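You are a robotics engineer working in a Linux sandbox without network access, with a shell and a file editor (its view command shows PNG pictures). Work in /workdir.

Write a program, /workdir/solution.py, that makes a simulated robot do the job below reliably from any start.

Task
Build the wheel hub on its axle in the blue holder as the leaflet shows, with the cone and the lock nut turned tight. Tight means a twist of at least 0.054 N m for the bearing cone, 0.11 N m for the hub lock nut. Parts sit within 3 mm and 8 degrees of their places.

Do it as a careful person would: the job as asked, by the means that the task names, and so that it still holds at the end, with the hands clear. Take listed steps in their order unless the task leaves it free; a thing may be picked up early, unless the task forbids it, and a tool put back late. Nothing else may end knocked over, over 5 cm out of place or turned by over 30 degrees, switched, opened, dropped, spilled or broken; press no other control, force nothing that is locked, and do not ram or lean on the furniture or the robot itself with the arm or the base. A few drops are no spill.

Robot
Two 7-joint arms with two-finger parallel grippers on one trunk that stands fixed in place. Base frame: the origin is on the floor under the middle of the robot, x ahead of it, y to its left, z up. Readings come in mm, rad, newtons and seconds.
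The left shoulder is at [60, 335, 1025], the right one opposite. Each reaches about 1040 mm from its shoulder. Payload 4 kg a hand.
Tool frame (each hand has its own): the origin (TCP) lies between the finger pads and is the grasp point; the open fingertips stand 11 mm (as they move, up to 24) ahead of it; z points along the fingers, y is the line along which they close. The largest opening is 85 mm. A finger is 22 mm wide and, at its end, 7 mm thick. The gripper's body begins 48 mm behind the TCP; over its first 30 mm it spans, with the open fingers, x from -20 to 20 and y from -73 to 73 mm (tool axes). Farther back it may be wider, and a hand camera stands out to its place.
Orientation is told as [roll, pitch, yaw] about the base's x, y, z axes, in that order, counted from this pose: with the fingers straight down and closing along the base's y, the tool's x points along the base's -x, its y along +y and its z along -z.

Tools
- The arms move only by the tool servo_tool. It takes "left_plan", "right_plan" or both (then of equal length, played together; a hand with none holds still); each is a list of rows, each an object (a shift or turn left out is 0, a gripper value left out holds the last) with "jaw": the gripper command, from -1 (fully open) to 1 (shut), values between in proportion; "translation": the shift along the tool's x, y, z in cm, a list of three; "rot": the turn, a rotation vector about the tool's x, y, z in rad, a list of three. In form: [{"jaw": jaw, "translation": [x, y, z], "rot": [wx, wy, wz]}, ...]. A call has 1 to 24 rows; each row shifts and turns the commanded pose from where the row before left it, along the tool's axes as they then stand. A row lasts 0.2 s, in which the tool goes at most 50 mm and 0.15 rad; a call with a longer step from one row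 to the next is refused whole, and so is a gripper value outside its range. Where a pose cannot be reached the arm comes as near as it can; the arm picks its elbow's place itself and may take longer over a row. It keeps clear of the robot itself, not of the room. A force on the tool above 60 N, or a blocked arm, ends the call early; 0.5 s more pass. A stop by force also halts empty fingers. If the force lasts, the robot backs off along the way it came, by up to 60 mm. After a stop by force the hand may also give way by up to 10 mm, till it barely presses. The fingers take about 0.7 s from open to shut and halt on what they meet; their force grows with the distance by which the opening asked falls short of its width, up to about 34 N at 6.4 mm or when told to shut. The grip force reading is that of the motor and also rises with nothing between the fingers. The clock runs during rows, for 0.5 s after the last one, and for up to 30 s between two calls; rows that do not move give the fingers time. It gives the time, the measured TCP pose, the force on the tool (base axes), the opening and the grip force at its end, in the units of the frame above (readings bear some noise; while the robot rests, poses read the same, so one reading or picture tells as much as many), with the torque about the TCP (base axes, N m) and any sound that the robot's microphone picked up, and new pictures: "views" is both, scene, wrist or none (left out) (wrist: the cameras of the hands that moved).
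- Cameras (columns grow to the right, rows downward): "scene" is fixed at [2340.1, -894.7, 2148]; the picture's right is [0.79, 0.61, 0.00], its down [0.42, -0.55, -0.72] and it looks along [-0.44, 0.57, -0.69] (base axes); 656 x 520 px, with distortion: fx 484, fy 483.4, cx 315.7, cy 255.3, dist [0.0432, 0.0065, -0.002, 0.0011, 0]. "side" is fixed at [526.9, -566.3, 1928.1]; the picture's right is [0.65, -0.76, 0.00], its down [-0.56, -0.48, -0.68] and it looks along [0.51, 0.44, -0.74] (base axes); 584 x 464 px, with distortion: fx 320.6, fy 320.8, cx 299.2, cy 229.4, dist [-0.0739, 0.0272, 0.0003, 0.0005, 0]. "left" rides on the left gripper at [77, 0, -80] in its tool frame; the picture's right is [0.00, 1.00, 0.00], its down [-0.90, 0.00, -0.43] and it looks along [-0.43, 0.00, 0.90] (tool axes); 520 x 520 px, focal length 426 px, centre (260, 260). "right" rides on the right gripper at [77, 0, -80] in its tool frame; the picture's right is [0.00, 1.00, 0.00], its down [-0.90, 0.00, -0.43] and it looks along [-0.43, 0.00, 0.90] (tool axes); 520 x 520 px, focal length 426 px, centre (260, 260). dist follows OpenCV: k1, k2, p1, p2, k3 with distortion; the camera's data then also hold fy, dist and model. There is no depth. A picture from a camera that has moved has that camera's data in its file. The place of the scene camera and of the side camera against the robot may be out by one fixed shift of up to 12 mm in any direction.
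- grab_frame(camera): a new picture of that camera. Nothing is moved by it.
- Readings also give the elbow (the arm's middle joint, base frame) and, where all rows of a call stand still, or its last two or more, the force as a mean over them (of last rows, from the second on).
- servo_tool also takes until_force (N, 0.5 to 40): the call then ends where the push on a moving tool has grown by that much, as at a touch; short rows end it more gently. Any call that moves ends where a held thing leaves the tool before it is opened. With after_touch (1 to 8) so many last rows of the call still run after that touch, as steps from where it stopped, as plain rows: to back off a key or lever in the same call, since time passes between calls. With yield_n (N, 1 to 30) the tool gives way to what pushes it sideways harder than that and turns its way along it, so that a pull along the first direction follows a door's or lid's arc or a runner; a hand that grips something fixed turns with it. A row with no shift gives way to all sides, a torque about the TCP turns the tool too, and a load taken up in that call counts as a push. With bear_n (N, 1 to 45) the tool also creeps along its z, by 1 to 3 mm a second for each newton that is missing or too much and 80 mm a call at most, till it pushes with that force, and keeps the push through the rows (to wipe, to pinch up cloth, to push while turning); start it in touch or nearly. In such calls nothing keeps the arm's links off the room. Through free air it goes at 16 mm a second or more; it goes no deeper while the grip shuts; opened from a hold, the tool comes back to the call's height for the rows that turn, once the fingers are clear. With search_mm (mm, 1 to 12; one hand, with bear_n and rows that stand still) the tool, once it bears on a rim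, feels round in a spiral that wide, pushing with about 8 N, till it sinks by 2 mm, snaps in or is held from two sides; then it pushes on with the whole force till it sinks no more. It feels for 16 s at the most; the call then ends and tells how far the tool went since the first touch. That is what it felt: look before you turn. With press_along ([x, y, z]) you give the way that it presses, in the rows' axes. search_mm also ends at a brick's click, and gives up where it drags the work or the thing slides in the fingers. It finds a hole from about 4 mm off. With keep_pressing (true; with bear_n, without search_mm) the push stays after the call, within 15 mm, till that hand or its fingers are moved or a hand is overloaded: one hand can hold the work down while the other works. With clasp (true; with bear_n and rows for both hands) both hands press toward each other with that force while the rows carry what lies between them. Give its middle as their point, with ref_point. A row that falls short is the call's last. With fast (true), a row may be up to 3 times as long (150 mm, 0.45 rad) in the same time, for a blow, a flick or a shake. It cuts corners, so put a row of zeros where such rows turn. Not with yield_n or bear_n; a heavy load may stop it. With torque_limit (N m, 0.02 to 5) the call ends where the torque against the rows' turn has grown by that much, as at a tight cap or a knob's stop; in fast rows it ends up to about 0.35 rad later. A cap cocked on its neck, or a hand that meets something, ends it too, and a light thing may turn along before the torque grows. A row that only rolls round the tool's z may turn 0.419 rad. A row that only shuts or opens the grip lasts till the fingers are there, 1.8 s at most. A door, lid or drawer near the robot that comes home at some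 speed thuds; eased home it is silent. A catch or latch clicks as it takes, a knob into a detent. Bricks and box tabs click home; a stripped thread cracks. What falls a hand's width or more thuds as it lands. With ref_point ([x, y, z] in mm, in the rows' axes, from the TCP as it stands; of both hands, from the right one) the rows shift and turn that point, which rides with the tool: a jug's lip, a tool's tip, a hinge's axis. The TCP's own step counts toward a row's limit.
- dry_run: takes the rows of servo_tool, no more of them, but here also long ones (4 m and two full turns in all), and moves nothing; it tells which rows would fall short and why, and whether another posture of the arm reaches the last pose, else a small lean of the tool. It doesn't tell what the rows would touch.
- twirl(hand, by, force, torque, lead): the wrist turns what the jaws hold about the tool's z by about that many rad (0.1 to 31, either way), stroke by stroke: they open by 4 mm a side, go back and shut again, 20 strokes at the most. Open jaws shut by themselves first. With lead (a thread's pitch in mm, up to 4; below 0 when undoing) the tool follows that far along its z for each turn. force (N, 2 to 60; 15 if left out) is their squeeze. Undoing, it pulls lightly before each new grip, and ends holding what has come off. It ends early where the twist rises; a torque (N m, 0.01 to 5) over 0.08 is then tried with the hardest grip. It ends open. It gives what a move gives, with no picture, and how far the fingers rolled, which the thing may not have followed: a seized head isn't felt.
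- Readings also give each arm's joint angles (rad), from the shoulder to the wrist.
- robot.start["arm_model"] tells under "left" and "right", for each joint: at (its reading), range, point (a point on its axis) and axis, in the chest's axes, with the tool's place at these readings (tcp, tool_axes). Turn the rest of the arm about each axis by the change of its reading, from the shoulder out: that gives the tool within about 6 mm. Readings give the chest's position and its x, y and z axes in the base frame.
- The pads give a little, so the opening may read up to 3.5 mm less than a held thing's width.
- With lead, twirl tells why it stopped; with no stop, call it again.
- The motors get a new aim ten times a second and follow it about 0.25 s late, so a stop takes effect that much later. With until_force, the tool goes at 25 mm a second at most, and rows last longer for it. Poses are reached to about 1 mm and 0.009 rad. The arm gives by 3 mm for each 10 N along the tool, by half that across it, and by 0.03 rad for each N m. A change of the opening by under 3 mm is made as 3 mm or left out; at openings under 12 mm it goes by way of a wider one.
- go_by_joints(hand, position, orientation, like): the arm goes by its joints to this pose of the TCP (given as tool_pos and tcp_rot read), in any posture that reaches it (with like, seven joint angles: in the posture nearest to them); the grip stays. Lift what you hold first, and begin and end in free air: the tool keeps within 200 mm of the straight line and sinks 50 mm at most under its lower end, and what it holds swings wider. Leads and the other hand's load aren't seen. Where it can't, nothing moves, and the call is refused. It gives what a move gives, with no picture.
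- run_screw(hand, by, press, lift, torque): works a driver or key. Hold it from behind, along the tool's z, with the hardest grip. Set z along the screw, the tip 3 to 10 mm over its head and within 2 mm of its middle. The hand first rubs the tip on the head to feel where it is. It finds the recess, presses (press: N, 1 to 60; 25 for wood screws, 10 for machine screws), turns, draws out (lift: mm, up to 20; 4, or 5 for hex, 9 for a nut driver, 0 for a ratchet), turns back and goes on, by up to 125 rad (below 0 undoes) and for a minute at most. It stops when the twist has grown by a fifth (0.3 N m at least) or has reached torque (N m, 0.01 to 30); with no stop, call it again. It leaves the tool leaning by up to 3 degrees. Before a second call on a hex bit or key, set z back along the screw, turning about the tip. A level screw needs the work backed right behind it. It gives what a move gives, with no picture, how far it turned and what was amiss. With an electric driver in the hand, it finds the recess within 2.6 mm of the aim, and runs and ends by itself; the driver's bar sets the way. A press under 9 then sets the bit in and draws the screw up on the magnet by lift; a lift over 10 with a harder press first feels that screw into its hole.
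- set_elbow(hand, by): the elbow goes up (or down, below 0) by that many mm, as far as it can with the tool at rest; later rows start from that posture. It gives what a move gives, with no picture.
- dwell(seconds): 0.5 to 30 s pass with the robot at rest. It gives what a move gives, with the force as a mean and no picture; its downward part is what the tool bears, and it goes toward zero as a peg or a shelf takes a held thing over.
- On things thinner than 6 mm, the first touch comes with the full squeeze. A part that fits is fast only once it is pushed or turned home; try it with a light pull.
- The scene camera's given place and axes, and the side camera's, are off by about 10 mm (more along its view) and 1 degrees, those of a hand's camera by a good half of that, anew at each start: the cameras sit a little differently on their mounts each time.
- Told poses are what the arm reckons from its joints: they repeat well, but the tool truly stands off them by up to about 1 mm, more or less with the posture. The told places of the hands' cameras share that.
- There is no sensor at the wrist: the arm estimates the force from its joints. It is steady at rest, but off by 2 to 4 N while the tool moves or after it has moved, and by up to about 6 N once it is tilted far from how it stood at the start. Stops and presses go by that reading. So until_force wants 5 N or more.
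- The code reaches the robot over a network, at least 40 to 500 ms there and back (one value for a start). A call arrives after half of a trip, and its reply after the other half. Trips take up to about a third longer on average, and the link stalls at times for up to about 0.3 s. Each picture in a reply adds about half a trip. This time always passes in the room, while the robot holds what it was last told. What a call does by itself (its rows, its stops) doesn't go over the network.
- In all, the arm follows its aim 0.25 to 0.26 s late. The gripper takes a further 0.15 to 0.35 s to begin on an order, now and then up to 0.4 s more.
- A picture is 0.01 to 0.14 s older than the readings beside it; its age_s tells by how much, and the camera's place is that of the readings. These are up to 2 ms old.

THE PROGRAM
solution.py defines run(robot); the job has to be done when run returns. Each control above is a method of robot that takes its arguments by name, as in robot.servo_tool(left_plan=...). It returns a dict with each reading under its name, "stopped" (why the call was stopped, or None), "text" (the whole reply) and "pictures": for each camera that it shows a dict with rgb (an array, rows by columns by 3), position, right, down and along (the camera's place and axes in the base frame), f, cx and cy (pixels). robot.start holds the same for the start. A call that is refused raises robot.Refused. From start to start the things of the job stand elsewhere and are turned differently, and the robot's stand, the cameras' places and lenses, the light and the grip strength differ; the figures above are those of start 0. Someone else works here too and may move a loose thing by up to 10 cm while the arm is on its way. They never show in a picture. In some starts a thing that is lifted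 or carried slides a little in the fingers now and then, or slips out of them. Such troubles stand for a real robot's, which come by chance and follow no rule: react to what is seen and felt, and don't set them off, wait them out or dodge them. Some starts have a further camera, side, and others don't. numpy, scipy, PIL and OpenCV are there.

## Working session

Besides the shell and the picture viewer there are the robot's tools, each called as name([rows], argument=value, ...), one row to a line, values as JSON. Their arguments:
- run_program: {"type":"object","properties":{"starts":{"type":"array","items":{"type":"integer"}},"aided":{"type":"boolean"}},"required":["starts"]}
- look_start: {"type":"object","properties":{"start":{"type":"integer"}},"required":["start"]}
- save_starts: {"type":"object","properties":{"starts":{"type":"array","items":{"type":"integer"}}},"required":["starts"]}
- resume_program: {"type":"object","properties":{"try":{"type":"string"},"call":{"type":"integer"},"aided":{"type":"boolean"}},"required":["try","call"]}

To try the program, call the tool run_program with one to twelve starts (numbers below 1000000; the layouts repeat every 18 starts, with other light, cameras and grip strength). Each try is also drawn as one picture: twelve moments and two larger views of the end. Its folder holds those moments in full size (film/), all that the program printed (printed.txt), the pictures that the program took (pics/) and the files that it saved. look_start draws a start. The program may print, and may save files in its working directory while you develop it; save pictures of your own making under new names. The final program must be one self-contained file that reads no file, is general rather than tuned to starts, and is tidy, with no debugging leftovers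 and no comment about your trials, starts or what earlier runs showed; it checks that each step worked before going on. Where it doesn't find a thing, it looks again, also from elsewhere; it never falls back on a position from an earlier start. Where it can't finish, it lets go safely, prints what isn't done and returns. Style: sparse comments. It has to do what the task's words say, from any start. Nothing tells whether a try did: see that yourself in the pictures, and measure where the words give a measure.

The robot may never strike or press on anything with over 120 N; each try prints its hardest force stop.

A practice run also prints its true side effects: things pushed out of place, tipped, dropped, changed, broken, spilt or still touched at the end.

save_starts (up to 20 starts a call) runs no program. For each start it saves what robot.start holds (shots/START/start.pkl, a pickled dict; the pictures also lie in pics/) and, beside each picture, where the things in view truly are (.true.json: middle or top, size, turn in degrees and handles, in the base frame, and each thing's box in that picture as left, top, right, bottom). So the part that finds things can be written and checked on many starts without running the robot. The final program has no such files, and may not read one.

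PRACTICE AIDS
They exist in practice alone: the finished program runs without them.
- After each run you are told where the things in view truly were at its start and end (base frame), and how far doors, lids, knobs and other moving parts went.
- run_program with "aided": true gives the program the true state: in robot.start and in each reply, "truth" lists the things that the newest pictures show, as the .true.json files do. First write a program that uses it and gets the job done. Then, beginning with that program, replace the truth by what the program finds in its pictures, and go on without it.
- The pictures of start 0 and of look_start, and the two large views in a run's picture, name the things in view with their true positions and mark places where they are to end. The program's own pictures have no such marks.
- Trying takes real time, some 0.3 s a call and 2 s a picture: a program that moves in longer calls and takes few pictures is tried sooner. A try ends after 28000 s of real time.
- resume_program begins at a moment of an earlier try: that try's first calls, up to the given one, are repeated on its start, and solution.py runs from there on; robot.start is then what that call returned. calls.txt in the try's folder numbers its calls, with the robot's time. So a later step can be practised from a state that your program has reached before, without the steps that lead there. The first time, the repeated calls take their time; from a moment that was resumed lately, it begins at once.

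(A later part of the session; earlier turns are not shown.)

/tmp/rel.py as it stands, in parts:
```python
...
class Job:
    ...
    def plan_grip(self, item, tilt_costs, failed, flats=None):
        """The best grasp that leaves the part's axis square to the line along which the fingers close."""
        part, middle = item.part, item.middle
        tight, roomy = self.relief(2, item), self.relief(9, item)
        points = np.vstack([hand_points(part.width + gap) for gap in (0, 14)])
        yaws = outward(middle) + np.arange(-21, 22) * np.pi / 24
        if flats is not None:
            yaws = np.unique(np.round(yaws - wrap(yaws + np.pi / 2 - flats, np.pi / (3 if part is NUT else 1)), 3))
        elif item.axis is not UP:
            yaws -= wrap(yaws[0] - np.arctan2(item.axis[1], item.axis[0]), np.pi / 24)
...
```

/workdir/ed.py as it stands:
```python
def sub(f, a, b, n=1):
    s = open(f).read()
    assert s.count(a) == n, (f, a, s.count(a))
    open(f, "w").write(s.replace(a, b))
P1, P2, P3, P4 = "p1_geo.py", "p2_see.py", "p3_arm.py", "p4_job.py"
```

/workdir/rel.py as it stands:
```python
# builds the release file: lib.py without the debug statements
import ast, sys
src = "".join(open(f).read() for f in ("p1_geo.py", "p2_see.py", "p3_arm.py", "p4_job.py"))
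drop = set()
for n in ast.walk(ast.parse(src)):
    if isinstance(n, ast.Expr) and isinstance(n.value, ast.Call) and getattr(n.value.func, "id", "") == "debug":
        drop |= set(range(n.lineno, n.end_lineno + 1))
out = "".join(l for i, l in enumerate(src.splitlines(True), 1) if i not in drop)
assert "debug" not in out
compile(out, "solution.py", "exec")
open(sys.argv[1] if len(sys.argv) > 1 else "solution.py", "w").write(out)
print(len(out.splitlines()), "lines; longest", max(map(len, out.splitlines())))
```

```bash
cd /workdir; sed -n 24,70p runs/050_start6045/log.txt | cut -c1-200; echo; sed -n 20,50p runs/050_start6049/log.txt | cut -c1-200; ls runs/050_start6045; cat runs/050_start6045/printed.txt
```

```text
[69 132s] close hub shell [174.45 562.79 782.97] True
[69 132s] grip 2.88 -42.07 -1.44 0.47 [0. 0. 1.] 55.5 [-3.    0.    7.89]
[76 147s] down [ 0.1  -0.38 -0.17] None
[77 149s] took 54.0
[80 155s] SHORT [-375.33   34.2     4.31] -1.426 -0.913 [-1.75  0.52 -0.07  2.53 -1.26  0.64  2.96]
[80 155s] UNWIND [-1.75  0.52 -0.07  2.53 -1.26  0.64  2.96]
[88 181s] SLIP hub shell [603.41 578.65 780.64] [154.88  87.81   3.67] 0
[94 193s]    T hub shell [608.0, 522.0, 778.0] -9.0 90 [746.0, 810.0]
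[94 193s] UNWIND [ 1.9   0.16  3.08  2.09 -0.1   0.75  0.17]
[104 220s] stock []
[104 220s] search hub shell 1.093 [607.61 523.01 776.92] [0.15 0.99 0.03]
[111 236s] lies hub shell 1.065 [607.72 522.12 778.04] [-0.16 -0.99 -0.03]
[111 236s] close hub shell [607.72 522.12 778.04] True
[111 236s] TEST ends 15.99 0.9
[117 254s] down [ 0.36 -0.18  0.6 ] None
[118 256s] took 65.9
[119 259s] TEST far [913.28 442.31 749.97] -0.673
[122 270s] lower [-0.04 -0.15  7.05] -26.948 True
[128 284s]    T hub shell [981.0, 401.0, 778.0] -31.0 90 [747.0, 810.0]
[134 294s] search hub shell 0.588 [432.08 488.2  787.51] [-0.48 -0.38 -0.79]
[138 306s] UNWIND [ 1.07  0.47  2.71  2.35  2.6  -0.87 -2.35]
[141 314s] SHORT [-57.1   19.94  -0.5 ] -0.003 0.001 [ 0.49  1.36  2.52  1.5   1.76 -2.05 -3.06]
[148 338s] search hub shell 0.513 [441.07 508.47 790.13] [ 0.09  0.56 -0.83]
[158 360s] stock []
[158 360s] search hub shell 0.555 [466.89 492.64 789.55] [-0.03  0.03  1.  ]
[168 383s] search hub shell 0.564 [430.15 486.88 785.47] [-0.49 -0.41 -0.77]
[178 405s] search hub shell 0.486 [461.69 504.2  786.07] [ 0.26  0.18 -0.95]
[188 427s] stock []
[188 427s] search hub shell 0.547 [466.7  493.39 784.14] [-0.03  0.02  1.  ]
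[198 450s] search hub shell 0.626 [431.49 493.3  784.96] [ 0.69 -0.02  0.72]
[205 465s] lies hub shell 0.491 [464.54 484.43 785.5 ] [-0.31  0.14  0.94]
[205 465s] close hub shell [464.54 484.43 785.5 ] False
[214 484s] search hub shell 0.482 [567.48 333.02 781.43] [-0.73  0.63  0.26]
[224 506s] stock []
[224 506s] search hub shell 0.552 [466.71 493.48 787.39] [ 0.03 -0.02 -1.  ]
[234 528s] search hub shell 0.456 [676.09 756.66 785.06] [-0.65 -0.42  0.64]
[244 550s] search hub shell 0.491 [566.74 332.9  782.49] [-0.72  0.61  0.34]
[245 556s] END 485.764 [-1.75 -0.57 -0.69  0.7  -1.26 -2.05 -3.06] [2.55 1.87 3.08 2.53 2.6  1.45 2.96] 548

[59 113s] cand hub shell [491.69 611.39 750.25] 0.563 0.563 2
[59 113s] close hub shell [491.69 611.54 782.35] True
[59 113s] grip 1.309 -42.07 -0.654 0.47 [0. 0. 1.] 55.5 [-3.   -0.    7.89]
[66 127s] down [ 0.71 -0.32 -0.05] None
[67 129s] took 55.7
[70 138s] STOP servo_tool stopped in row 17 (left hand): the arm was blocked (forearm on something outside); the commanded pose is now the measured one
[70 138s] TEXT ['the left forearm leant on something, up to 39 N', 'hardest press of base, trunk or arm so far: 33 N', 'stops so far: 1']
[70 138s] SHORT [ -4.73   6.31 160.51] -0.239 -0.088 [-1.34  1.42 -1.11  0.95 -0.34  1.47  1.86]
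[71 143s] TEXT ['the left forearm leant on something, up to 72 N', 'hardest press of base, trunk or arm so far: 71 N', 'stops so far: 2']
[72 144s] TEXT ['the left forearm leant on something, up to 23 N', 'heard: thud', 'hardest press of base, trunk or arm so far: 71 N', 'stops so far: 2']
[73 147s] SLIP hub shell [610.08 576.18 926.49] [160.18  84.39 150.14] 0
[74 148s] TEXT ['the left forearm leant on something, up to 21 N', 'hardest press of base, trunk or arm so far: 71 N', 'stops so far: 2']
[75 149s] TEXT ['the left forearm leant on something, up to 22 N', 'hardest press of base, trunk or arm so far: 71 N', 'stops so far: 2']
[75 149s] SHORT [ -0.9   0.4 -27.6] 0.039 0.012 [-1.03  1.58 -1.28  0.24 -0.1   2.05  1.75]
[76 151s] TEXT ['the left forearm leant on something, up to 5 N', 'hardest press of base, trunk or arm so far: 71 N', 'stops so far: 2']
[77 152s] TEXT ['the left forearm leant on something, up to 6 N', 'hardest press of base, trunk or arm so far: 71 N', 'stops so far: 2']
[78 156s] TEXT ['hardest press of base, trunk or arm so far: 71 N', 'stops so far: 2']
[78 156s] SHORT [ 325.05   76.35 -149.45] -0.994 0.265 [-1.34  1.29 -1.01  0.84  0.02  1.34  1.07]
[78 156s] UNWIND [-1.34  1.29 -1.01  0.84  0.02  1.34  1.07]
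[79 159s] TEXT ['hardest press of base, trunk or arm so far: 71 N', 'stops so far: 2']
[80 164s] TEXT ['hardest press of base, trunk or arm so far: 71 N', 'stops so far: 2']
[82 174s] TEXT ['hardest press of base, trunk or arm so far: 71 N', 'stops so far: 2']
[83 175s] TEXT ['hardest press of base, trunk or arm so far: 71 N', 'stops so far: 2']
[84 175s]    T hub shell [1021.0, 630.0, 778.0] -170.0 90 [740.0, 816.0]
[84 175s]    T leaflet [182.0, 827.0, 883.0] -38.0 0 [750.0, 1015.0]
[85 178s] TEXT ['hardest press of base, trunk or arm so far: 71 N', 'stops so far: 2']
[87 181s] TEXT ['hardest press of base, trunk or arm so far: 71 N', 'stops so far: 2']
[88 181s]    T ball cage [658.0, 399.0, 771.0] -59.0 0 [768.0, 775.0]
[88 181s]    T hub lock nut [684.0, 356.0, 772.0] -59.0 0 [768.0, 776.0]
[88 181s]    T hub parts board [658.0, 399.0, 762.0] -59.0 0 [750.0, 774.0]
[89 185s] TEXT ['hardest press of base, trunk or arm so far: 71 N', 'stops so far: 2']
calls.txt
film
film.png
joints.npy
log.txt
pics
printed.txt
solution.py
v004.pkl
v006.pkl
v008.pkl
v011.pkl
v013.pkl
v015.pkl
v017.pkl
v020.pkl
v022.pkl
v025.pkl
v027.pkl
v030.pkl
v032.pkl
v039.pkl
v050.pkl
v052.pkl
v055.pkl
v057.pkl
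v059.pkl
v061.pkl
v065.pkl
v067.pkl
v069.pkl
v094.pkl
v100.pkl
v102.pkl
v104.pkl
v107.pkl
v109.pkl
v111.pkl
v128.pkl
v130.pkl
v132.pkl
v134.pkl
v138.pkl
v144.pkl
v146.pkl
v148.pkl
v152.pkl
v154.pkl
v156.pkl
v158.pkl
v162.pkl
v164.pkl
v166.pkl
v168.pkl
v172.pkl
v174.pkl
v176.pkl
v178.pkl
v182.pkl
v184.pkl
v186.pkl
v188.pkl
v192.pkl
v194.pkl
v196.pkl
v198.pkl
v201.pkl
v203.pkl
v205.pkl
v208.pkl
v210.pkl
v212.pkl
v214.pkl
v218.pkl
v220.pkl
v222.pkl
v224.pkl
v228.pkl
v230.pkl
v232.pkl
v234.pkl
v238.pkl
v240.pkl
v242.pkl
v244.pkl
[80 155s] UNWIND [-1.75  0.52 -0.07  2.53 -1.26  0.64  2.96]
[88 181s] SLIP hub shell
The hub shell slipped out of the fingers.
[94 193s] UNWIND [ 1.9   0.16  3.08  2.09 -0.1   0.75  0.17]
[138 306s] UNWIND [ 1.07  0.47  2.71  2.35  2.6  -0.87 -2.35]
The hub shell is not to be had where it was seen; looking again.
Stopped: the hub shell could not be found or picked up. Not done: hub shell.
```

```bash
cd /workdir; sed -n 36,60p runs/050_start6047/log.txt | cut -c1-200; echo; sed -n 48,66p runs/050_start6048/log.txt | cut -c1-200; echo;  sed -n 52,70p runs/050_start6050/log.txt | cut -c1-200; echo;  sed -n 78,110p runs/050_start6051/log.txt | cut -c1-200; cat fin.py cs.py
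```

```text
[102 198s] down [0.64 0.33 0.39] None
[103 200s] took 66.0
[104 203s] TEST far [ 765.45 -156.87  750.07] -0.278
[109 217s] lower [1.36 1.24 7.05] -26.947 False
[111 221s] SHORT [-0.5 -0.3 -6. ] -0.003 -0.006 [ 0.37  1.17 -0.29  1.07 -0.94  0.16  1.4 ]
[116 231s]    T hub shell [768.0, -156.0, 777.0] -51.0 90 [743.0, 811.0]
[122 240s] search hub shell 0.785 [ 768.33 -156.07  777.19] [-0.8  -0.59 -0.04]
[129 253s] lies hub shell 0.847 [ 767.73 -155.25  778.57] [0.79 0.62 0.03]
[129 253s] close hub shell [ 767.73 -155.25  778.57] True
[129 253s] ends 220.625 0.596 -8.335 -0.298 0.65
[132 264s] down [-0.15  0.23  0.36] None
[133 266s] took 66.0
[137 281s] lower [-0.3  -0.9   7.82] -26.183 True
[143 290s]    T hub shell [559.0, 290.0, 777.0] -5.0 90 [743.0, 811.0]
[147 295s] lies hub shell 1.155 [558.4  291.17 777.94] [ 0.08  1.   -0.01]
[147 295s] close hub shell [558.4  291.17 777.94] True
[147 295s] ends 26.91 90.022 -7.868 0.011 0
[147 295s] grip 26.91 -14.701 -1.56 -0.5 [-0.08 -1.    0.01] 55.5 [3.19 0.   7.89]
[150 308s] down [-0.4   0.24 -0.23] None
[151 310s] took 54.1
[155 319s]    T hub shell [627.0, 97.0, 978.0] 52.0 2 [944.0, 1012.0]
[155 319s] hold hub shell 0.394 0.0 [ 0.32 -0.52  0.7 ] 54.1
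[160 334s] lower [ 1.11 -1.31 -0.31] 120.692 False
[161 338s] lower [ 0.31 -0.91 -0.31] 48.692 False
[162 341s] lower [-0.17 -0.05  1.03] 35.528 False

[142 253s] SHORT [-14.27  26.34  -0.08] -0.001 0.005 [ 0.48  1.38 -0.1   0.04  0.06  1.26  0.08]
[143 253s] lies hub shell 0.966 [ 833.18 -104.49  779.21] [-0.82 -0.56 -0.06]
[143 253s] close hub shell [ 833.18 -104.49  779.21] True
[143 253s] ends 224.292 14.817 -11.041 -0.453 0.9
[150 270s] down [0.14 0.49 0.13] None
[151 272s] took 65.9
[155 285s] lower [-0.23  0.51  7.63] -26.373 True
[160 296s] SHORT [-0.78  4.33  0.18] -0.062 0.022 [ 0.58  1.32  1.33  0.04 -0.81  1.78 -1.44]
[161 296s]    T hub shell [732.0, 172.0, 778.0] 166.0 90 [748.0, 808.0]
[165 301s] lies hub shell 1.048 [733.1  170.16 779.65] [-0.23 -0.97 -0.01]
[165 301s] close hub shell [733.1  170.16 779.65] True
[165 301s] ends 50.972 0.009 -9.394 0.005 0
[165 301s] grip 50.972 -18.719 1.575 0 [0.23 0.97 0.01] 55.5 [0.   0.   7.89]
[169 314s] down [ 0.54 -0.13  0.74] None
[170 317s] took 55.4
[175 328s]    T hub shell [629.0, 93.0, 977.0] -16.0 1 [944.0, 1011.0]
[175 328s] hold hub shell 0.325 -0.04 [ 1.83 -1.68 -0.39] 55.4
[182 344s] lower [ 0.32 -0.91 -0.69] 120.315 False
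[183 348s] lower [ 0.56 -1.03 -0.38] 48.615 False

[202 394s] SHORT [-31.67  48.66  -0.25] -0.002 0.005 [ 0.51  1.4  -0.95  0.02  0.98  1.26 -0.08]
[203 394s] lies hub shell 0.957 [ 850.65 -130.32  778.75] [0.89 0.44 0.11]
[203 394s] close hub shell [ 850.65 -130.32  778.75] True
[203 394s] ends 233.955 59.255 -10.733 -0.582 0.9
[210 411s] down [0.3  0.88 0.89] None
[211 413s] took 66.1
[214 426s] lower [-1.17  0.05  9.44] -24.561 True
[221 438s]    T hub shell [514.0, 72.0, 777.0] 150.0 90 [737.0, 817.0]
[225 443s] lies hub shell 0.885 [513.24  72.2  776.47] [-0.51 -0.86  0.01]
[231 453s] lies hub shell 0.915 [513.42  72.04 777.04] [-0.5  -0.86  0.01]
[231 453s] close hub shell [513.42  72.04 777.04] True
[231 453s] ends 27.098 0.0 -5.649 -0.0 -0.5
[231 453s] grip 27.098 -13.702 -1.571 -0.5 [-0.5  -0.86  0.01] 55.5 [3.19 0.   7.89]
[237 476s] down [ 0.56  0.27 -0.25] None
[238 478s] took 53.9
[242 488s]    T hub shell [625.0, 143.0, 978.0] -64.0 179 [945.0, 1012.0]
[242 488s] hold hub shell 0.437 0.0 [-0.22  0.28  0.1 ] 53.9
[248 503s] lower [ 0.65 -0.32 -0.89] 120.107 False
[249 507s] lower [-0.13  0.08 -0.69] 48.307 False

[160 291s] UNWIND [ 0.97  1.29  1.68  0.67  1.64 -1.39 -3.06]
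[161 292s] SHORT [  -0.2    0.2 -134.9] -0.007 0.005 [ 0.97  1.26  1.64  0.67  1.68 -1.38 -3.06]
[169 317s] lies hub shell 0.99 [ 780.87 -107.11  778.6 ] [-0.92 -0.38  0.06]
[169 317s] close hub shell [ 780.87 -107.11  778.6 ] True
[169 317s] ends 113.613 2.082 -2.514 -0.625 0.65
[173 332s] down [-0.78  0.8   0.02] None
[174 334s] took 66.1
[177 345s] lower [ 0.21 -0.42  9.96] -24.036 True
[182 354s] SHORT [-2.77  5.82 -0.04] -0.046 0.008 [ 0.56  1.27  0.87  0.04 -0.36  1.92 -1.66]
[183 354s]    T hub shell [651.0, 168.0, 777.0] -150.0 90 [737.0, 817.0]
[187 359s] lies hub shell 1.093 [651.64 170.17 777.62] [ 0.48 -0.88 -0.08]
[196 374s] lies hub shell 1.057 [651.66 169.63 777.45] [-0.5   0.87  0.05]
[196 374s] close hub shell [651.66 169.63 777.45] True
[196 374s] ends 26.548 33.584 -12.598 0.792 -0.25
[196 374s] grip 26.548 -11.508 2.363 -0.5 [-0.5   0.87  0.05] 55.5 [ 3.19 -0.    7.89]
[203 392s] down [ 0.19 -0.19  0.04] None
[204 394s] took 53.9
[205 396s] STOP servo_tool stopped in row 8 (left hand): the held thing left the tool; the commanded pose is now the measured one
[205 396s] SHORT [-0.29 -0.76 -0.48] 0.004 0.001 [ 0.33  0.81  0.5   1.64 -1.17  0.87 -1.25]
[205 396s] SLIP hub shell [667.69 140.97 810.44] [ 2.37 60.15 33.89] 43.8
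[211 409s]    T hub shell [666.0, 185.0, 778.0] -147.0 90 [747.0, 809.0]
[217 418s] stock []
[217 418s] search hub shell 0.798 [666.31 185.78 778.44] [ 0.53 -0.85 -0.05]
[219 429s] SHORT [-18.79 -43.82  21.94] -0.469 0.001 [ 0.61  1.24  0.78  0.04 -0.27  1.9  -1.58]
[224 434s] lies hub shell 1.041 [666.66 185.73 779.59] [ 0.56 -0.83  0.02]
[224 434s] close hub shell [666.66 185.73 779.59] True
[224 434s] ends 42.447 1.667 -8.185 0.834 -0.25
[224 434s] grip 42.447 -6.493 2.404 -0.25 [-0.56  0.83 -0.02] 55.5 [ 1.6  -0.    7.89]
[227 447s] down [ 0.22 -0.53 -1.17] None
[228 449s] took 55.6
[232 460s]    T hub shell [631.0, 96.0, 976.0] 62.0 3 [942.0, 1011.0]
[232 460s] hold hub shell 0.301 0.08 [ 1.52 -0.79 -0.02] 55.6
[236 474s] lower [ 1.21 -0.87 -0.53] 120.474 False
import sys, glob, cv2, numpy as np
ims=[]
for d in sorted(sum([glob.glob(f"runs/{r}_start*") for r in sys.argv[2:]], [])):
    f=sorted(glob.glob(d+"/pics/*left*.png"))[-1]
    im=cv2.imread(f)
    im=cv2.resize(im[40:360,200:520],(400,400),interpolation=cv2.INTER_CUBIC)
    cv2.putText(im,d[-4:],(4,18),0,0.6,(0,255,255),2); ims.append(im)
ims+=[np.zeros_like(ims[0])]*(-len(ims)%4)
cv2.imwrite(sys.argv[1],np.vstack([np.hstack(ims[i:i+4]) for i in range(0,len(ims),4)]))
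# contact sheet of a run's wrist pictures
import sys, glob, cv2, numpy as np, re
run, out = sys.argv[1:3]
lo, hi = (int(x) for x in sys.argv[3:5]) if len(sys.argv) > 4 else (0, 9999)
size = int(sys.argv[5]) if len(sys.argv) > 5 else 150
fs = [f for f in sorted(glob.glob(run + "/pics/*left*.png"))][lo:hi]
ims = []
for i, f in enumerate(fs):
    im = cv2.resize(cv2.imread(f), (size, size), interpolation=cv2.INTER_AREA)
    cv2.putText(im, f"{i+lo}:{f.split('/')[-1][:3]}", (2, 12), 0, 0.42, (0, 255, 255), 1); ims.append(im)
n = 1650 // size
ims += [np.zeros_like(ims[0])] * (-len(ims) % n)
cv2.imwrite(out, np.vstack([np.hstack(ims[i:i + n]) for i in range(0, len(ims), n)]))
print(len(fs))
```

```bash
cd /workdir; python3 - <<'E'
from ed import *
sub(P4, '''"""The best grasp that leaves the part's axis square to the line along which the fingers close."""''',
 '''"""The best grasp that closes square to the part's axis, and on its flats if their heading is given."""''')
E
python3 rel.py; mkdir -p old/v44; cp p?_*.py old/v44/; cp solution.py old/rel_v44.py; python3 -m pyflakes solution.py 2>&1 | head; grep -n "open(\|truth\|debug\|import" solution.py
```

```text
1368 lines; longest 120
python3.13: No module named pyflakes
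2:import itertools
3:from collections import namedtuple
4:from contextlib import suppress
6:import cv2
7:import numpy as np
8:from scipy.optimize import least_squares
9:from scipy.spatial.transform import Rotation
```

run_program(starts=[6052,6053,6054,6055,6056,6057,6058,6059])

```text
start 6052: the program ran to its end; ended at 1117 s after 371 calls; force stops 0; side effects: none; picture: runs/051_start6052/film.png
truly, at the start (base frame, mm): hub axle middle [646.0, 279.0, 833.0], turned -125.0 degrees; dust ring middle [589.0, -28.0, 770.0], turned -78.0 degrees; ball cage middle [638.0, -18.0, 771.0], turned -78.0 degrees; hub shell middle [560.0, 166.0, 783.0], turned -10.0 degrees; ball cage middle [648.0, -67.0, 771.0], turned -78.0 degrees; dust ring middle [599.0, -77.0, 770.0], turned -78.0 degrees; brass spacer middle [610.0, -126.0, 770.0], turned -78.0 degrees; bearing cone middle [591.0, 82.0, 761.0], turned -148.0 degrees; hub lock nut middle [658.0, -116.0, 772.0], turned -78.0 degrees; hub parts board middle [648.0, -67.0, 762.0], turned -78.0 degrees; hand brush middle [750.0, -300.0, 789.0], turned 5.0 degrees; axle block middle [646.0, 279.0, 764.0], turned -125.0 degrees
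truly, at the end (base frame, mm): hub axle middle [665.0, 130.0, 850.0], turned -155.0 degrees; dust ring middle [664.0, 130.0, 816.0], turned -9.0 degrees; ball cage middle [664.0, 129.0, 876.0], turned -98.0 degrees; hub shell middle [664.0, 129.0, 850.0], turned 22.0 degrees; ball cage middle [664.0, 130.0, 823.0], turned -89.0 degrees; dust ring middle [664.0, 130.0, 883.0], turned -38.0 degrees; brass spacer middle [664.0, 130.0, 897.0], turned -69.0 degrees; bearing cone middle [665.0, 130.0, 883.0], turned -177.0 degrees; hub lock nut middle [665.0, 130.0, 903.0], turned -107.0 degrees; axle block middle [645.0, 279.0, 764.0], turned -125.0 degrees; hub parts board middle [647.0, -68.0, 762.0], turned -79.0 degrees
The hub is built, with the cone and the lock nut tight.

start 6053: the program ran to its end; ended at 1149 s after 420 calls; force stops 0; side effects: none; picture: runs/051_start6053/film.png
truly, at the start (base frame, mm): hub axle middle [700.0, 214.0, 833.0], turned -112.0 degrees; dust ring middle [676.0, -70.0, 770.0], turned -70.0 degrees; ball cage middle [723.0, -53.0, 771.0], turned -70.0 degrees; hub shell middle [566.0, 130.0, 783.0], turned 164.0 degrees; ball cage middle [740.0, -100.0, 771.0], turned -70.0 degrees; dust ring middle [692.0, -117.0, 770.0], turned -70.0 degrees; brass spacer middle [709.0, -164.0, 770.0], turned -70.0 degrees; bearing cone middle [698.0, 79.0, 771.0], turned 30.0 degrees; hub lock nut middle [756.0, -148.0, 772.0], turned -70.0 degrees; axle block middle [700.0, 214.0, 764.0], turned -112.0 degrees; hub parts board middle [740.0, -100.0, 762.0], turned -70.0 degrees
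truly, at the end (base frame, mm): hub axle middle [666.0, 80.0, 850.0], turned -155.0 degrees; dust ring middle [666.0, 79.0, 816.0], turned -105.0 degrees; hub shell middle [667.0, 79.0, 850.0], turned -168.0 degrees; ball cage middle [666.0, 80.0, 876.0], turned -18.0 degrees; dust ring middle [666.0, 80.0, 883.0], turned -78.0 degrees; brass spacer middle [666.0, 80.0, 897.0], turned -42.0 degrees; bearing cone middle [666.0, 80.0, 883.0], turned -130.0 degrees; hub lock nut middle [666.0, 80.0, 903.0], turned -92.0 degrees; axle block middle [700.0, 214.0, 764.0], turned -112.0 degrees; hub parts board middle [739.0, -101.0, 762.0], turned -70.0 degrees
The hub is built, with the cone and the lock nut tight.

start 6054: the program ran to its end; ended at 1165 s after 417 calls; force stops 0; side effects: none; picture: runs/051_start6054/film.png
truly, at the start (base frame, mm): hub axle middle [572.0, 273.0, 833.0], turned -75.0 degrees; dust ring middle [660.0, -66.0, 770.0], turned -112.0 degrees; hub shell middle [724.0, 241.0, 783.0], turned -16.0 degrees; ball cage middle [688.0, -131.0, 771.0], turned -112.0 degrees; dust ring middle [642.0, -112.0, 770.0], turned -112.0 degrees; brass spacer middle [623.0, -159.0, 770.0], turned -112.0 degrees; bearing cone middle [573.0, 146.0, 761.0], turned -121.0 degrees; hub lock nut middle [670.0, -177.0, 772.0], turned -112.0 degrees; hub parts board middle [688.0, -131.0, 762.0], turned -112.0 degrees; hand brush middle [750.0, -350.0, 789.0], turned 5.0 degrees; axle block middle [572.0, 273.0, 764.0], turned -75.0 degrees
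truly, at the end (base frame, mm): hub axle middle [665.0, 80.0, 850.0], turned -94.0 degrees; dust ring middle [666.0, 80.0, 883.0], turned -92.0 degrees; hub shell middle [666.0, 80.0, 850.0], turned -1.0 degrees; brass spacer middle [665.0, 80.0, 897.0], turned -100.0 degrees; bearing cone middle [665.0, 80.0, 883.0], turned -92.0 degrees; hub lock nut middle [665.0, 80.0, 903.0], turned -149.0 degrees; axle block middle [572.0, 274.0, 764.0], turned -75.0 degrees; hub parts board middle [686.0, -131.0, 762.0], turned -111.0 degrees
The hub shell was not picked up; looking again.
The hub shell is not to be had where it was seen; looking again.
The hub is built, with the cone and the lock nut tight.

start 6055: the program ran to its end; ended at 1052 s after 401 calls; force stops 0; side effects: none; picture: runs/051_start6055/film.png
truly, at the start (base frame, mm): hub axle middle [367.0, 426.0, 833.0], turned -33.0 degrees; dust ring middle [532.0, 274.0, 770.0], turned -45.0 degrees; ball cage middle [568.0, 309.0, 771.0], turned -45.0 degrees; hub shell middle [522.0, 578.0, 783.0], turned 141.0 degrees; ball cage middle [603.0, 273.0, 771.0], turned -45.0 degrees; dust ring middle [567.0, 238.0, 770.0], turned -45.0 degrees; brass spacer middle [603.0, 203.0, 770.0], turned -45.0 degrees; bearing cone middle [639.0, 490.0, 761.0], turned -99.0 degrees; hub lock nut middle [638.0, 238.0, 772.0], turned -45.0 degrees; axle block middle [367.0, 426.0, 764.0], turned -33.0 degrees; hub parts board middle [603.0, 273.0, 762.0], turned -45.0 degrees; leaflet middle [298.0, 761.0, 883.0], turned -46.0 degrees
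truly, at the end (base frame, mm): hub axle middle [485.0, 456.0, 850.0], turned -50.0 degrees; hub shell middle [484.0, 456.0, 850.0], turned 23.0 degrees; dust ring middle [485.0, 457.0, 883.0], turned -6.0 degrees; brass spacer middle [485.0, 456.0, 897.0], turned -5.0 degrees; bearing cone middle [485.0, 456.0, 883.0], turned -109.0 degrees; hub lock nut middle [485.0, 456.0, 903.0], turned -153.0 degrees; axle block middle [367.0, 425.0, 764.0], turned -33.0 degrees; leaflet middle [298.0, 761.0, 883.0], turned -46.0 degrees; hub parts board middle [603.0, 272.0, 762.0], turned -45.0 degrees
The hub is built, with the cone and the lock nut tight.

start 6056: the program ran to its end; ended at 1117 s after 388 calls; force stops 0; side effects: none; picture: runs/051_start6056/film.png
truly, at the start (base frame, mm): hub axle middle [604.0, 246.0, 833.0], turned -67.0 degrees; dust ring middle [670.0, -48.0, 770.0], turned -121.0 degrees; ball cage middle [712.0, -74.0, 771.0], turned -121.0 degrees; hub shell middle [777.0, 120.0, 783.0], turned -164.0 degrees; ball cage middle [686.0, -116.0, 771.0], turned -121.0 degrees; dust ring middle [644.0, -90.0, 770.0], turned -121.0 degrees; brass spacer middle [618.0, -133.0, 770.0], turned -121.0 degrees; bearing cone middle [696.0, -193.0, 771.0], turned -153.0 degrees; hub lock nut middle [660.0, -159.0, 772.0], turned -121.0 degrees; hub parts board middle [686.0, -116.0, 762.0], turned -121.0 degrees; axle block middle [604.0, 246.0, 764.0], turned -67.0 degrees; hand brush middle [750.0, -350.0, 789.0], turned 5.0 degrees
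truly, at the end (base frame, mm): hub axle middle [665.0, 80.0, 850.0], turned -95.0 degrees; dust ring middle [664.0, 80.0, 883.0], turned -158.0 degrees; ball cage middle [664.0, 80.0, 876.0], turned -116.0 degrees; hub shell middle [664.0, 79.0, 850.0], turned 180.0 degrees; ball cage middle [665.0, 80.0, 823.0], turned -60.0 degrees; dust ring middle [664.0, 80.0, 816.0], turned -108.0 degrees; brass spacer middle [665.0, 80.0, 897.0], turned -105.0 degrees; bearing cone middle [665.0, 80.0, 883.0], turned -150.0 degrees; hub lock nut middle [665.0, 80.0, 903.0], turned -162.0 degrees; axle block middle [604.0, 246.0, 764.0], turned -67.0 degrees; hub parts board middle [683.0, -118.0, 762.0], turned -121.0 degrees
The hub is built, with the cone and the lock nut tight.

start 6057: the program ran to its end; ended at 1096 s after 393 calls; force stops 0; side effects: none; picture: runs/051_start6057/film.png
truly, at the start (base frame, mm): hub axle middle [587.0, 189.0, 833.0], turned -70.0 degrees; dust ring middle [721.0, -53.0, 770.0], turned -106.0 degrees; ball cage middle [769.0, -66.0, 771.0], turned -106.0 degrees; hub shell middle [558.0, 79.0, 783.0], turned 18.0 degrees; ball cage middle [755.0, -114.0, 771.0], turned -106.0 degrees; dust ring middle [707.0, -101.0, 770.0], turned -106.0 degrees; brass spacer middle [693.0, -149.0, 770.0], turned -106.0 degrees; bearing cone middle [577.0, -31.0, 761.0], turned -155.0 degrees; hub lock nut middle [741.0, -163.0, 772.0], turned -106.0 degrees; axle block middle [587.0, 189.0, 764.0], turned -70.0 degrees; hand brush middle [750.0, -350.0, 789.0], turned 5.0 degrees; hub parts board middle [755.0, -114.0, 762.0], turned -106.0 degrees
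truly, at the end (base frame, mm): hub axle middle [666.0, 80.0, 850.0], turned -95.0 degrees; dust ring middle [665.0, 80.0, 883.0], turned -114.0 degrees; hub shell middle [665.0, 79.0, 850.0], turned 36.0 degrees; brass spacer middle [665.0, 80.0, 897.0], turned -95.0 degrees; bearing cone middle [666.0, 80.0, 883.0], turned -98.0 degrees; hub lock nut middle [666.0, 80.0, 903.0], turned -116.0 degrees; axle block middle [587.0, 189.0, 764.0], turned -70.0 degrees; hub parts board middle [755.0, -114.0, 762.0], turned -106.0 degrees
The hub is built, with the cone and the lock nut tight.

start 6058: the program ran to its end; ended at 1052 s after 397 calls; force stops 0; side effects: none; picture: runs/051_start6058/film.png
truly, at the start (base frame, mm): hub axle middle [644.0, 255.0, 833.0], turned -79.0 degrees; dust ring middle [676.0, -72.0, 770.0], turned -72.0 degrees; ball cage middle [724.0, -56.0, 771.0], turned -72.0 degrees; hub shell middle [565.0, 7.0, 783.0], turned 16.0 degrees; ball cage middle [740.0, -103.0, 771.0], turned -72.0 degrees; dust ring middle [692.0, -119.0, 770.0], turned -72.0 degrees; brass spacer middle [708.0, -166.0, 770.0], turned -72.0 degrees; bearing cone middle [604.0, -83.0, 761.0], turned 109.0 degrees; hub lock nut middle [755.0, -151.0, 772.0], turned -72.0 degrees; axle block middle [644.0, 255.0, 764.0], turned -79.0 degrees; leaflet middle [680.0, 551.0, 883.0], turned -73.0 degrees; hub parts board middle [740.0, -103.0, 762.0], turned -72.0 degrees
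truly, at the end (base frame, mm): hub axle middle [665.0, 80.0, 850.0], turned -95.0 degrees; dust ring middle [665.0, 80.0, 883.0], turned -75.0 degrees; hub shell middle [666.0, 80.0, 850.0], turned 45.0 degrees; brass spacer middle [666.0, 80.0, 897.0], turned -85.0 degrees; bearing cone middle [665.0, 80.0, 883.0], turned -55.0 degrees; hub lock nut middle [665.0, 80.0, 903.0], turned -83.0 degrees; axle block middle [644.0, 255.0, 764.0], turned -79.0 degrees; hub parts board middle [739.0, -103.0, 762.0], turned -71.0 degrees
The hub is built, with the cone and the lock nut tight.

start 6059: the program ran to its end; ended at 1164 s after 433 calls; force stops 0; side effects: none; picture: runs/051_start6059/film.png
truly, at the start (base frame, mm): hub axle middle [579.0, 256.0, 833.0], turned -111.0 degrees; dust ring middle [652.0, -71.0, 770.0], turned -97.0 degrees; ball cage middle [702.0, -77.0, 771.0], turned -97.0 degrees; hub shell middle [796.0, 141.0, 783.0], turned -31.0 degrees; ball cage middle [696.0, -127.0, 771.0], turned -97.0 degrees; dust ring middle [646.0, -121.0, 770.0], turned -97.0 degrees; brass spacer middle [640.0, -171.0, 770.0], turned -97.0 degrees; bearing cone middle [588.0, 35.0, 761.0], turned 14.0 degrees; hub lock nut middle [690.0, -177.0, 772.0], turned -97.0 degrees; axle block middle [579.0, 256.0, 764.0], turned -111.0 degrees; leaflet middle [700.0, 534.0, 883.0], turned -85.0 degrees
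truly, at the end (base frame, mm): hub axle middle [665.0, 80.0, 850.0], turned -155.0 degrees; dust ring middle [665.0, 80.0, 883.0], turned -97.0 degrees; hub shell middle [665.0, 80.0, 850.0], turned 23.0 degrees; brass spacer middle [665.0, 80.0, 897.0], turned -101.0 degrees; bearing cone middle [665.0, 80.0, 883.0], turned -14.0 degrees; hub lock nut middle [665.0, 80.0, 903.0], turned -88.0 degrees; axle block middle [579.0, 256.0, 764.0], turned -111.0 degrees; hub parts board middle [696.0, -128.0, 762.0], turned -97.0 degrees
The dust ring was not picked up; looking again.
The hub shell slipped out of the fingers.
The hub is built, with the cone and the lock nut tight.
```

```bash
cd /workdir; cmp solution.py old/rel_v44.py && echo same; ls runs | tail -9; python3 fin.py v/x.png 051
```

```text
same
050_start6051
051_start6052
051_start6053
051_start6054
051_start6055
051_start6056
051_start6057
051_start6058
051_start6059
```

View /workdir/v/x.png

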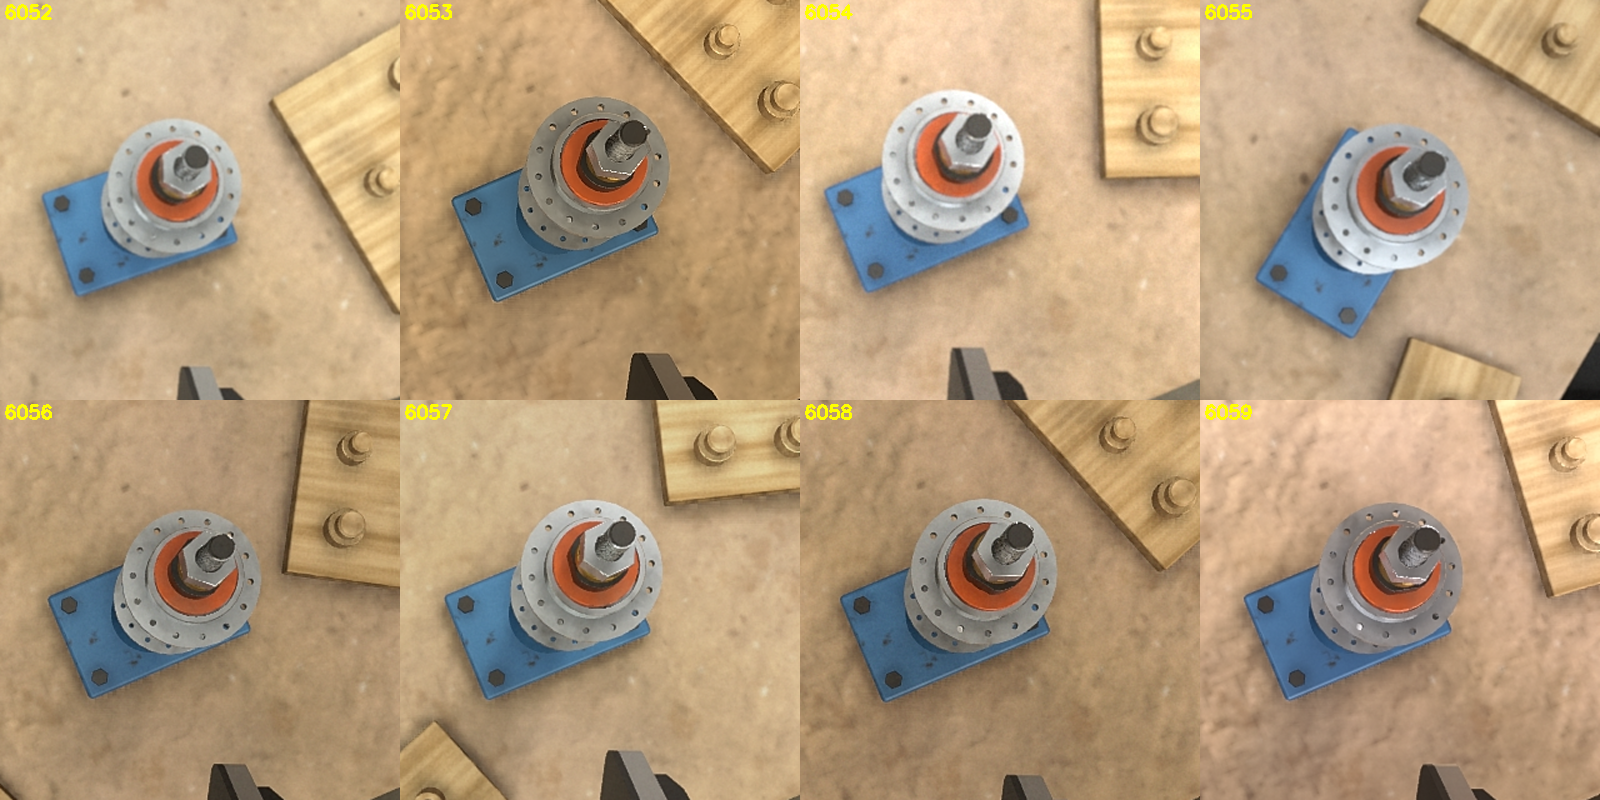

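run_program(starts=[6060,6061,6062,6063,6064,6065,6066,6067])

```text
start 6060: the program ran to its end; ended at 1019 s after 364 calls; force stops 0; side effects: none; picture: runs/052_start6060/film.png
truly, at the start (base frame, mm): hub axle middle [583.0, 278.0, 833.0], turned -93.0 degrees; dust ring middle [573.0, -74.0, 770.0], turned -89.0 degrees; ball cage middle [623.0, -73.0, 771.0], turned -89.0 degrees; hub shell middle [814.0, -62.0, 783.0], turned -94.0 degrees; ball cage middle [623.0, -123.0, 771.0], turned -89.0 degrees; dust ring middle [573.0, -124.0, 770.0], turned -89.0 degrees; brass spacer middle [574.0, -174.0, 770.0], turned -89.0 degrees; bearing cone middle [773.0, 30.0, 761.0], turned 170.0 degrees; hub lock nut middle [624.0, -173.0, 772.0], turned -89.0 degrees; axle block middle [583.0, 278.0, 764.0], turned -93.0 degrees; leaflet middle [743.0, 461.0, 883.0], turned -87.0 degrees; hub parts board middle [623.0, -123.0, 762.0], turned -89.0 degrees; hand brush middle [750.0, -350.0, 789.0], turned 5.0 degrees
truly, at the end (base frame, mm): hub axle middle [665.0, 80.0, 850.0], turned -95.0 degrees; dust ring middle [666.0, 80.0, 883.0], turned -65.0 degrees; hub shell middle [666.0, 80.0, 850.0], turned -125.0 degrees; brass spacer middle [666.0, 80.0, 897.0], turned -70.0 degrees; bearing cone middle [665.0, 80.0, 883.0], turned 166.0 degrees; hub lock nut middle [665.0, 80.0, 903.0], turned -96.0 degrees; axle block middle [583.0, 278.0, 764.0], turned -93.0 degrees; leaflet middle [743.0, 461.0, 883.0], turned -87.0 degrees; hub parts board middle [624.0, -123.0, 762.0], turned -89.0 degrees
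The hub is built, with the cone and the lock nut tight.

start 6061: the program ran to its end; ended at 1183 s after 434 calls; force stops 0; side effects: none; picture: runs/052_start6061/film.png
truly, at the start (base frame, mm): hub axle middle [306.0, 482.0, 833.0], turned -45.0 degrees; dust ring middle [586.0, 333.0, 770.0], turned -23.0 degrees; ball cage middle [606.0, 379.0, 771.0], turned -23.0 degrees; hub shell middle [477.0, 564.0, 783.0], turned 105.0 degrees; ball cage middle [652.0, 359.0, 771.0], turned -23.0 degrees; dust ring middle [633.0, 313.0, 770.0], turned -23.0 degrees; brass spacer middle [679.0, 294.0, 770.0], turned -23.0 degrees; bearing cone middle [451.0, 363.0, 761.0], turned -57.0 degrees; hub lock nut middle [698.0, 340.0, 772.0], turned -23.0 degrees; axle block middle [306.0, 482.0, 764.0], turned -45.0 degrees; leaflet middle [283.0, 810.0, 883.0], turned -41.0 degrees
truly, at the end (base frame, mm): hub axle middle [485.0, 456.0, 850.0], turned -51.0 degrees; hub shell middle [485.0, 456.0, 850.0], turned -53.0 degrees; dust ring middle [485.0, 456.0, 883.0], turned -69.0 degrees; brass spacer middle [485.0, 456.0, 897.0], turned 6.0 degrees; bearing cone middle [485.0, 456.0, 883.0], turned -124.0 degrees; hub lock nut middle [485.0, 456.0, 903.0], turned -6.0 degrees; axle block middle [306.0, 482.0, 764.0], turned -45.0 degrees; leaflet middle [283.0, 810.0, 883.0], turned -41.0 degrees; hub parts board middle [652.0, 359.0, 762.0], turned -23.0 degrees
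The hub shell slipped out of the fingers.
The hub is built, with the cone and the lock nut tight.

start 6062: the program ran to its end; ended at 1281 s after 447 calls; force stops 0; side effects: none; picture: runs/052_start6062/film.png
truly, at the start (base frame, mm): hub axle middle [338.0, 460.0, 833.0], turned -31.0 degrees; dust ring middle [492.0, 359.0, 770.0], turned -69.0 degrees; ball cage middle [538.0, 376.0, 771.0], turned -69.0 degrees; hub shell middle [551.0, 601.0, 783.0], turned 5.0 degrees; ball cage middle [556.0, 330.0, 771.0], turned -69.0 degrees; dust ring middle [509.0, 312.0, 770.0], turned -69.0 degrees; brass spacer middle [527.0, 265.0, 770.0], turned -69.0 degrees; bearing cone middle [458.0, 455.0, 771.0], turned -171.0 degrees; hub lock nut middle [574.0, 283.0, 772.0], turned -69.0 degrees; axle block middle [338.0, 460.0, 764.0], turned -31.0 degrees; hub parts board middle [556.0, 330.0, 762.0], turned -69.0 degrees
truly, at the end (base frame, mm): hub axle middle [449.0, 491.0, 850.0], turned -49.0 degrees; hub shell middle [450.0, 492.0, 850.0], turned -23.0 degrees; dust ring middle [450.0, 491.0, 883.0], turned -34.0 degrees; brass spacer middle [449.0, 492.0, 897.0], turned -34.0 degrees; bearing cone middle [449.0, 491.0, 883.0], turned 142.0 degrees; hub lock nut middle [449.0, 491.0, 903.0], turned -72.0 degrees; axle block middle [338.0, 460.0, 764.0], turned -31.0 degrees; hub parts board middle [556.0, 330.0, 762.0], turned -69.0 degrees
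The ball cage was not picked up; looking again.
The hub is built, with the cone and the lock nut tight.

start 6063: the program ran to its end; ended at 1061 s after 375 calls; force stops 0; side effects: none; picture: runs/052_start6063/film.png
truly, at the start (base frame, mm): hub axle middle [313.0, 515.0, 833.0], turned -47.0 degrees; dust ring middle [521.0, 319.0, 770.0], turned -44.0 degrees; ball cage middle [555.0, 355.0, 771.0], turned -44.0 degrees; hub shell middle [174.0, 562.0, 783.0], turned -6.0 degrees; ball cage middle [591.0, 320.0, 771.0], turned -44.0 degrees; dust ring middle [556.0, 284.0, 770.0], turned -44.0 degrees; brass spacer middle [592.0, 249.0, 770.0], turned -44.0 degrees; bearing cone middle [685.0, 487.0, 761.0], turned 64.0 degrees; hub lock nut middle [627.0, 285.0, 772.0], turned -44.0 degrees; axle block middle [313.0, 515.0, 764.0], turned -47.0 degrees; hub parts board middle [591.0, 320.0, 762.0], turned -44.0 degrees
truly, at the end (base frame, mm): hub axle middle [449.0, 491.0, 850.0], turned -50.0 degrees; dust ring middle [449.0, 491.0, 883.0], turned -18.0 degrees; hub shell middle [450.0, 490.0, 850.0], turned -18.0 degrees; brass spacer middle [449.0, 491.0, 897.0], turned -5.0 degrees; bearing cone middle [449.0, 491.0, 883.0], turned 53.0 degrees; hub lock nut middle [449.0, 491.0, 903.0], turned -134.0 degrees; axle block middle [313.0, 515.0, 764.0], turned -47.0 degrees; hub parts board middle [590.0, 318.0, 762.0], turned -44.0 degrees
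The hub is built, with the cone and the lock nut tight.

start 6064: the program ran to its end; ended at 1037 s after 387 calls; force stops 0; side effects: none; picture: runs/052_start6064/film.png
truly, at the start (base frame, mm): hub axle middle [602.0, 225.0, 833.0], turned -88.0 degrees; dust ring middle [621.0, -77.0, 770.0], turned -75.0 degrees; ball cage middle [670.0, -64.0, 771.0], turned -75.0 degrees; hub shell middle [725.0, 154.0, 783.0], turned -62.0 degrees; ball cage middle [682.0, -112.0, 771.0], turned -75.0 degrees; dust ring middle [634.0, -125.0, 770.0], turned -75.0 degrees; bearing cone middle [771.0, -168.0, 771.0], turned 139.0 degrees; axle block middle [602.0, 225.0, 764.0], turned -88.0 degrees; hub parts board middle [682.0, -112.0, 762.0], turned -75.0 degrees
truly, at the end (base frame, mm): hub axle middle [666.0, 80.0, 850.0], turned -95.0 degrees; dust ring middle [666.0, 80.0, 816.0], turned -111.0 degrees; ball cage middle [666.0, 80.0, 823.0], turned -60.0 degrees; hub shell middle [665.0, 81.0, 850.0], turned -76.0 degrees; ball cage middle [665.0, 81.0, 876.0], turned -78.0 degrees; dust ring middle [665.0, 80.0, 883.0], turned -77.0 degrees; brass spacer middle [666.0, 80.0, 897.0], turned -64.0 degrees; bearing cone middle [666.0, 80.0, 883.0], turned 103.0 degrees; hub lock nut middle [666.0, 80.0, 903.0], turned -84.0 degrees; axle block middle [602.0, 225.0, 764.0], turned -88.0 degrees; hub parts board middle [682.0, -112.0, 762.0], turned -75.0 degrees
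The hub is built, with the cone and the lock nut tight.

start 6065: the program ran to its end; ended at 1139 s after 358 calls; force stops 0; side effects: none; picture: runs/052_start6065/film.png
truly, at the start (base frame, mm): hub axle middle [568.0, 137.0, 833.0], turned -115.0 degrees; dust ring middle [562.0, -55.0, 770.0], turned -91.0 degrees; ball cage middle [612.0, -56.0, 771.0], turned -91.0 degrees; hub shell middle [784.0, 45.0, 783.0], turned 37.0 degrees; ball cage middle [611.0, -106.0, 771.0], turned -91.0 degrees; dust ring middle [561.0, -105.0, 770.0], turned -91.0 degrees; brass spacer middle [560.0, -155.0, 770.0], turned -91.0 degrees; bearing cone middle [762.0, -112.0, 761.0], turned -131.0 degrees; hub lock nut middle [610.0, -156.0, 772.0], turned -91.0 degrees; axle block middle [568.0, 137.0, 764.0], turned -115.0 degrees; leaflet middle [756.0, 439.0, 883.0], turned -91.0 degrees; hub parts board middle [611.0, -106.0, 762.0], turned -91.0 degrees
truly, at the end (base frame, mm): hub axle middle [665.0, 80.0, 850.0], turned -95.0 degrees; dust ring middle [665.0, 80.0, 883.0], turned -69.0 degrees; hub shell middle [665.0, 81.0, 850.0], turned 21.0 degrees; brass spacer middle [665.0, 80.0, 897.0], turned -58.0 degrees; bearing cone middle [665.0, 80.0, 883.0], turned -131.0 degrees; hub lock nut middle [665.0, 80.0, 903.0], turned -81.0 degrees; axle block middle [567.0, 137.0, 764.0], turned -115.0 degrees; leaflet middle [756.0, 439.0, 883.0], turned -91.0 degrees; hub parts board middle [610.0, -107.0, 762.0], turned -90.0 degrees
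The hub is built, with the cone and the lock nut tight.

start 6066: the program ran to its end; ended at 1139 s after 380 calls; force stops 0; side effects: none; picture: runs/052_start6066/film.png
truly, at the start (base frame, mm): hub axle middle [568.0, 239.0, 833.0], turned -70.0 degrees; dust ring middle [590.0, -45.0, 770.0], turned -99.0 degrees; ball cage middle [639.0, -52.0, 771.0], turned -99.0 degrees; hub shell middle [781.0, 88.0, 783.0], turned 153.0 degrees; ball cage middle [632.0, -102.0, 771.0], turned -99.0 degrees; dust ring middle [582.0, -94.0, 770.0], turned -99.0 degrees; brass spacer middle [575.0, -144.0, 770.0], turned -99.0 degrees; bearing cone middle [711.0, -57.0, 771.0], turned -50.0 degrees; hub lock nut middle [624.0, -151.0, 772.0], turned -99.0 degrees; axle block middle [568.0, 239.0, 764.0], turned -70.0 degrees; hub parts board middle [632.0, -102.0, 762.0], turned -99.0 degrees; leaflet middle [682.0, 528.0, 883.0], turned -78.0 degrees
truly, at the end (base frame, mm): hub axle middle [666.0, 80.0, 850.0], turned -96.0 degrees; dust ring middle [666.0, 80.0, 883.0], turned -80.0 degrees; hub shell middle [666.0, 80.0, 850.0], turned 152.0 degrees; dust ring middle [666.0, 80.0, 816.0], turned -167.0 degrees; brass spacer middle [666.0, 80.0, 897.0], turned -97.0 degrees; bearing cone middle [666.0, 80.0, 883.0], turned -61.0 degrees; hub lock nut middle [666.0, 80.0, 903.0], turned -94.0 degrees; axle block middle [568.0, 239.0, 764.0], turned -70.0 degrees; hub parts board middle [632.0, -102.0, 762.0], turned -99.0 degrees; leaflet middle [682.0, 528.0, 883.0], turned -78.0 degrees
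The hub is built, with the cone and the lock nut tight.

start 6067: the program ran to its end; ended at 1093 s after 380 calls; force stops 0; side effects: none; picture: runs/052_start6067/film.png
truly, at the start (base frame, mm): hub axle middle [299.0, 519.0, 833.0], turned -38.0 degrees; dust ring middle [589.0, 417.0, 770.0], turned -59.0 degrees; ball cage middle [632.0, 442.0, 771.0], turned -59.0 degrees; hub shell middle [490.0, 611.0, 783.0], turned -67.0 degrees; ball cage middle [658.0, 400.0, 771.0], turned -59.0 degrees; dust ring middle [615.0, 374.0, 770.0], turned -59.0 degrees; brass spacer middle [641.0, 331.0, 770.0], turned -59.0 degrees; bearing cone middle [369.0, 566.0, 761.0], turned -23.0 degrees; hub lock nut middle [684.0, 357.0, 772.0], turned -59.0 degrees; axle block middle [299.0, 519.0, 764.0], turned -38.0 degrees; hub parts board middle [658.0, 400.0, 762.0], turned -59.0 degrees
truly, at the end (base frame, mm): hub axle middle [450.0, 492.0, 850.0], turned -50.0 degrees; dust ring middle [449.0, 493.0, 883.0], turned -33.0 degrees; hub shell middle [449.0, 493.0, 850.0], turned -93.0 degrees; brass spacer middle [450.0, 492.0, 897.0], turned -12.0 degrees; bearing cone middle [450.0, 492.0, 883.0], turned 88.0 degrees; hub lock nut middle [450.0, 492.0, 903.0], turned -135.0 degrees; axle block middle [299.0, 519.0, 764.0], turned -38.0 degrees; leaflet middle [183.0, 831.0, 883.0], turned -37.0 degrees; hub parts board middle [658.0, 400.0, 762.0], turned -59.0 degrees
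The hub is built, with the cone and the lock nut tight.
```

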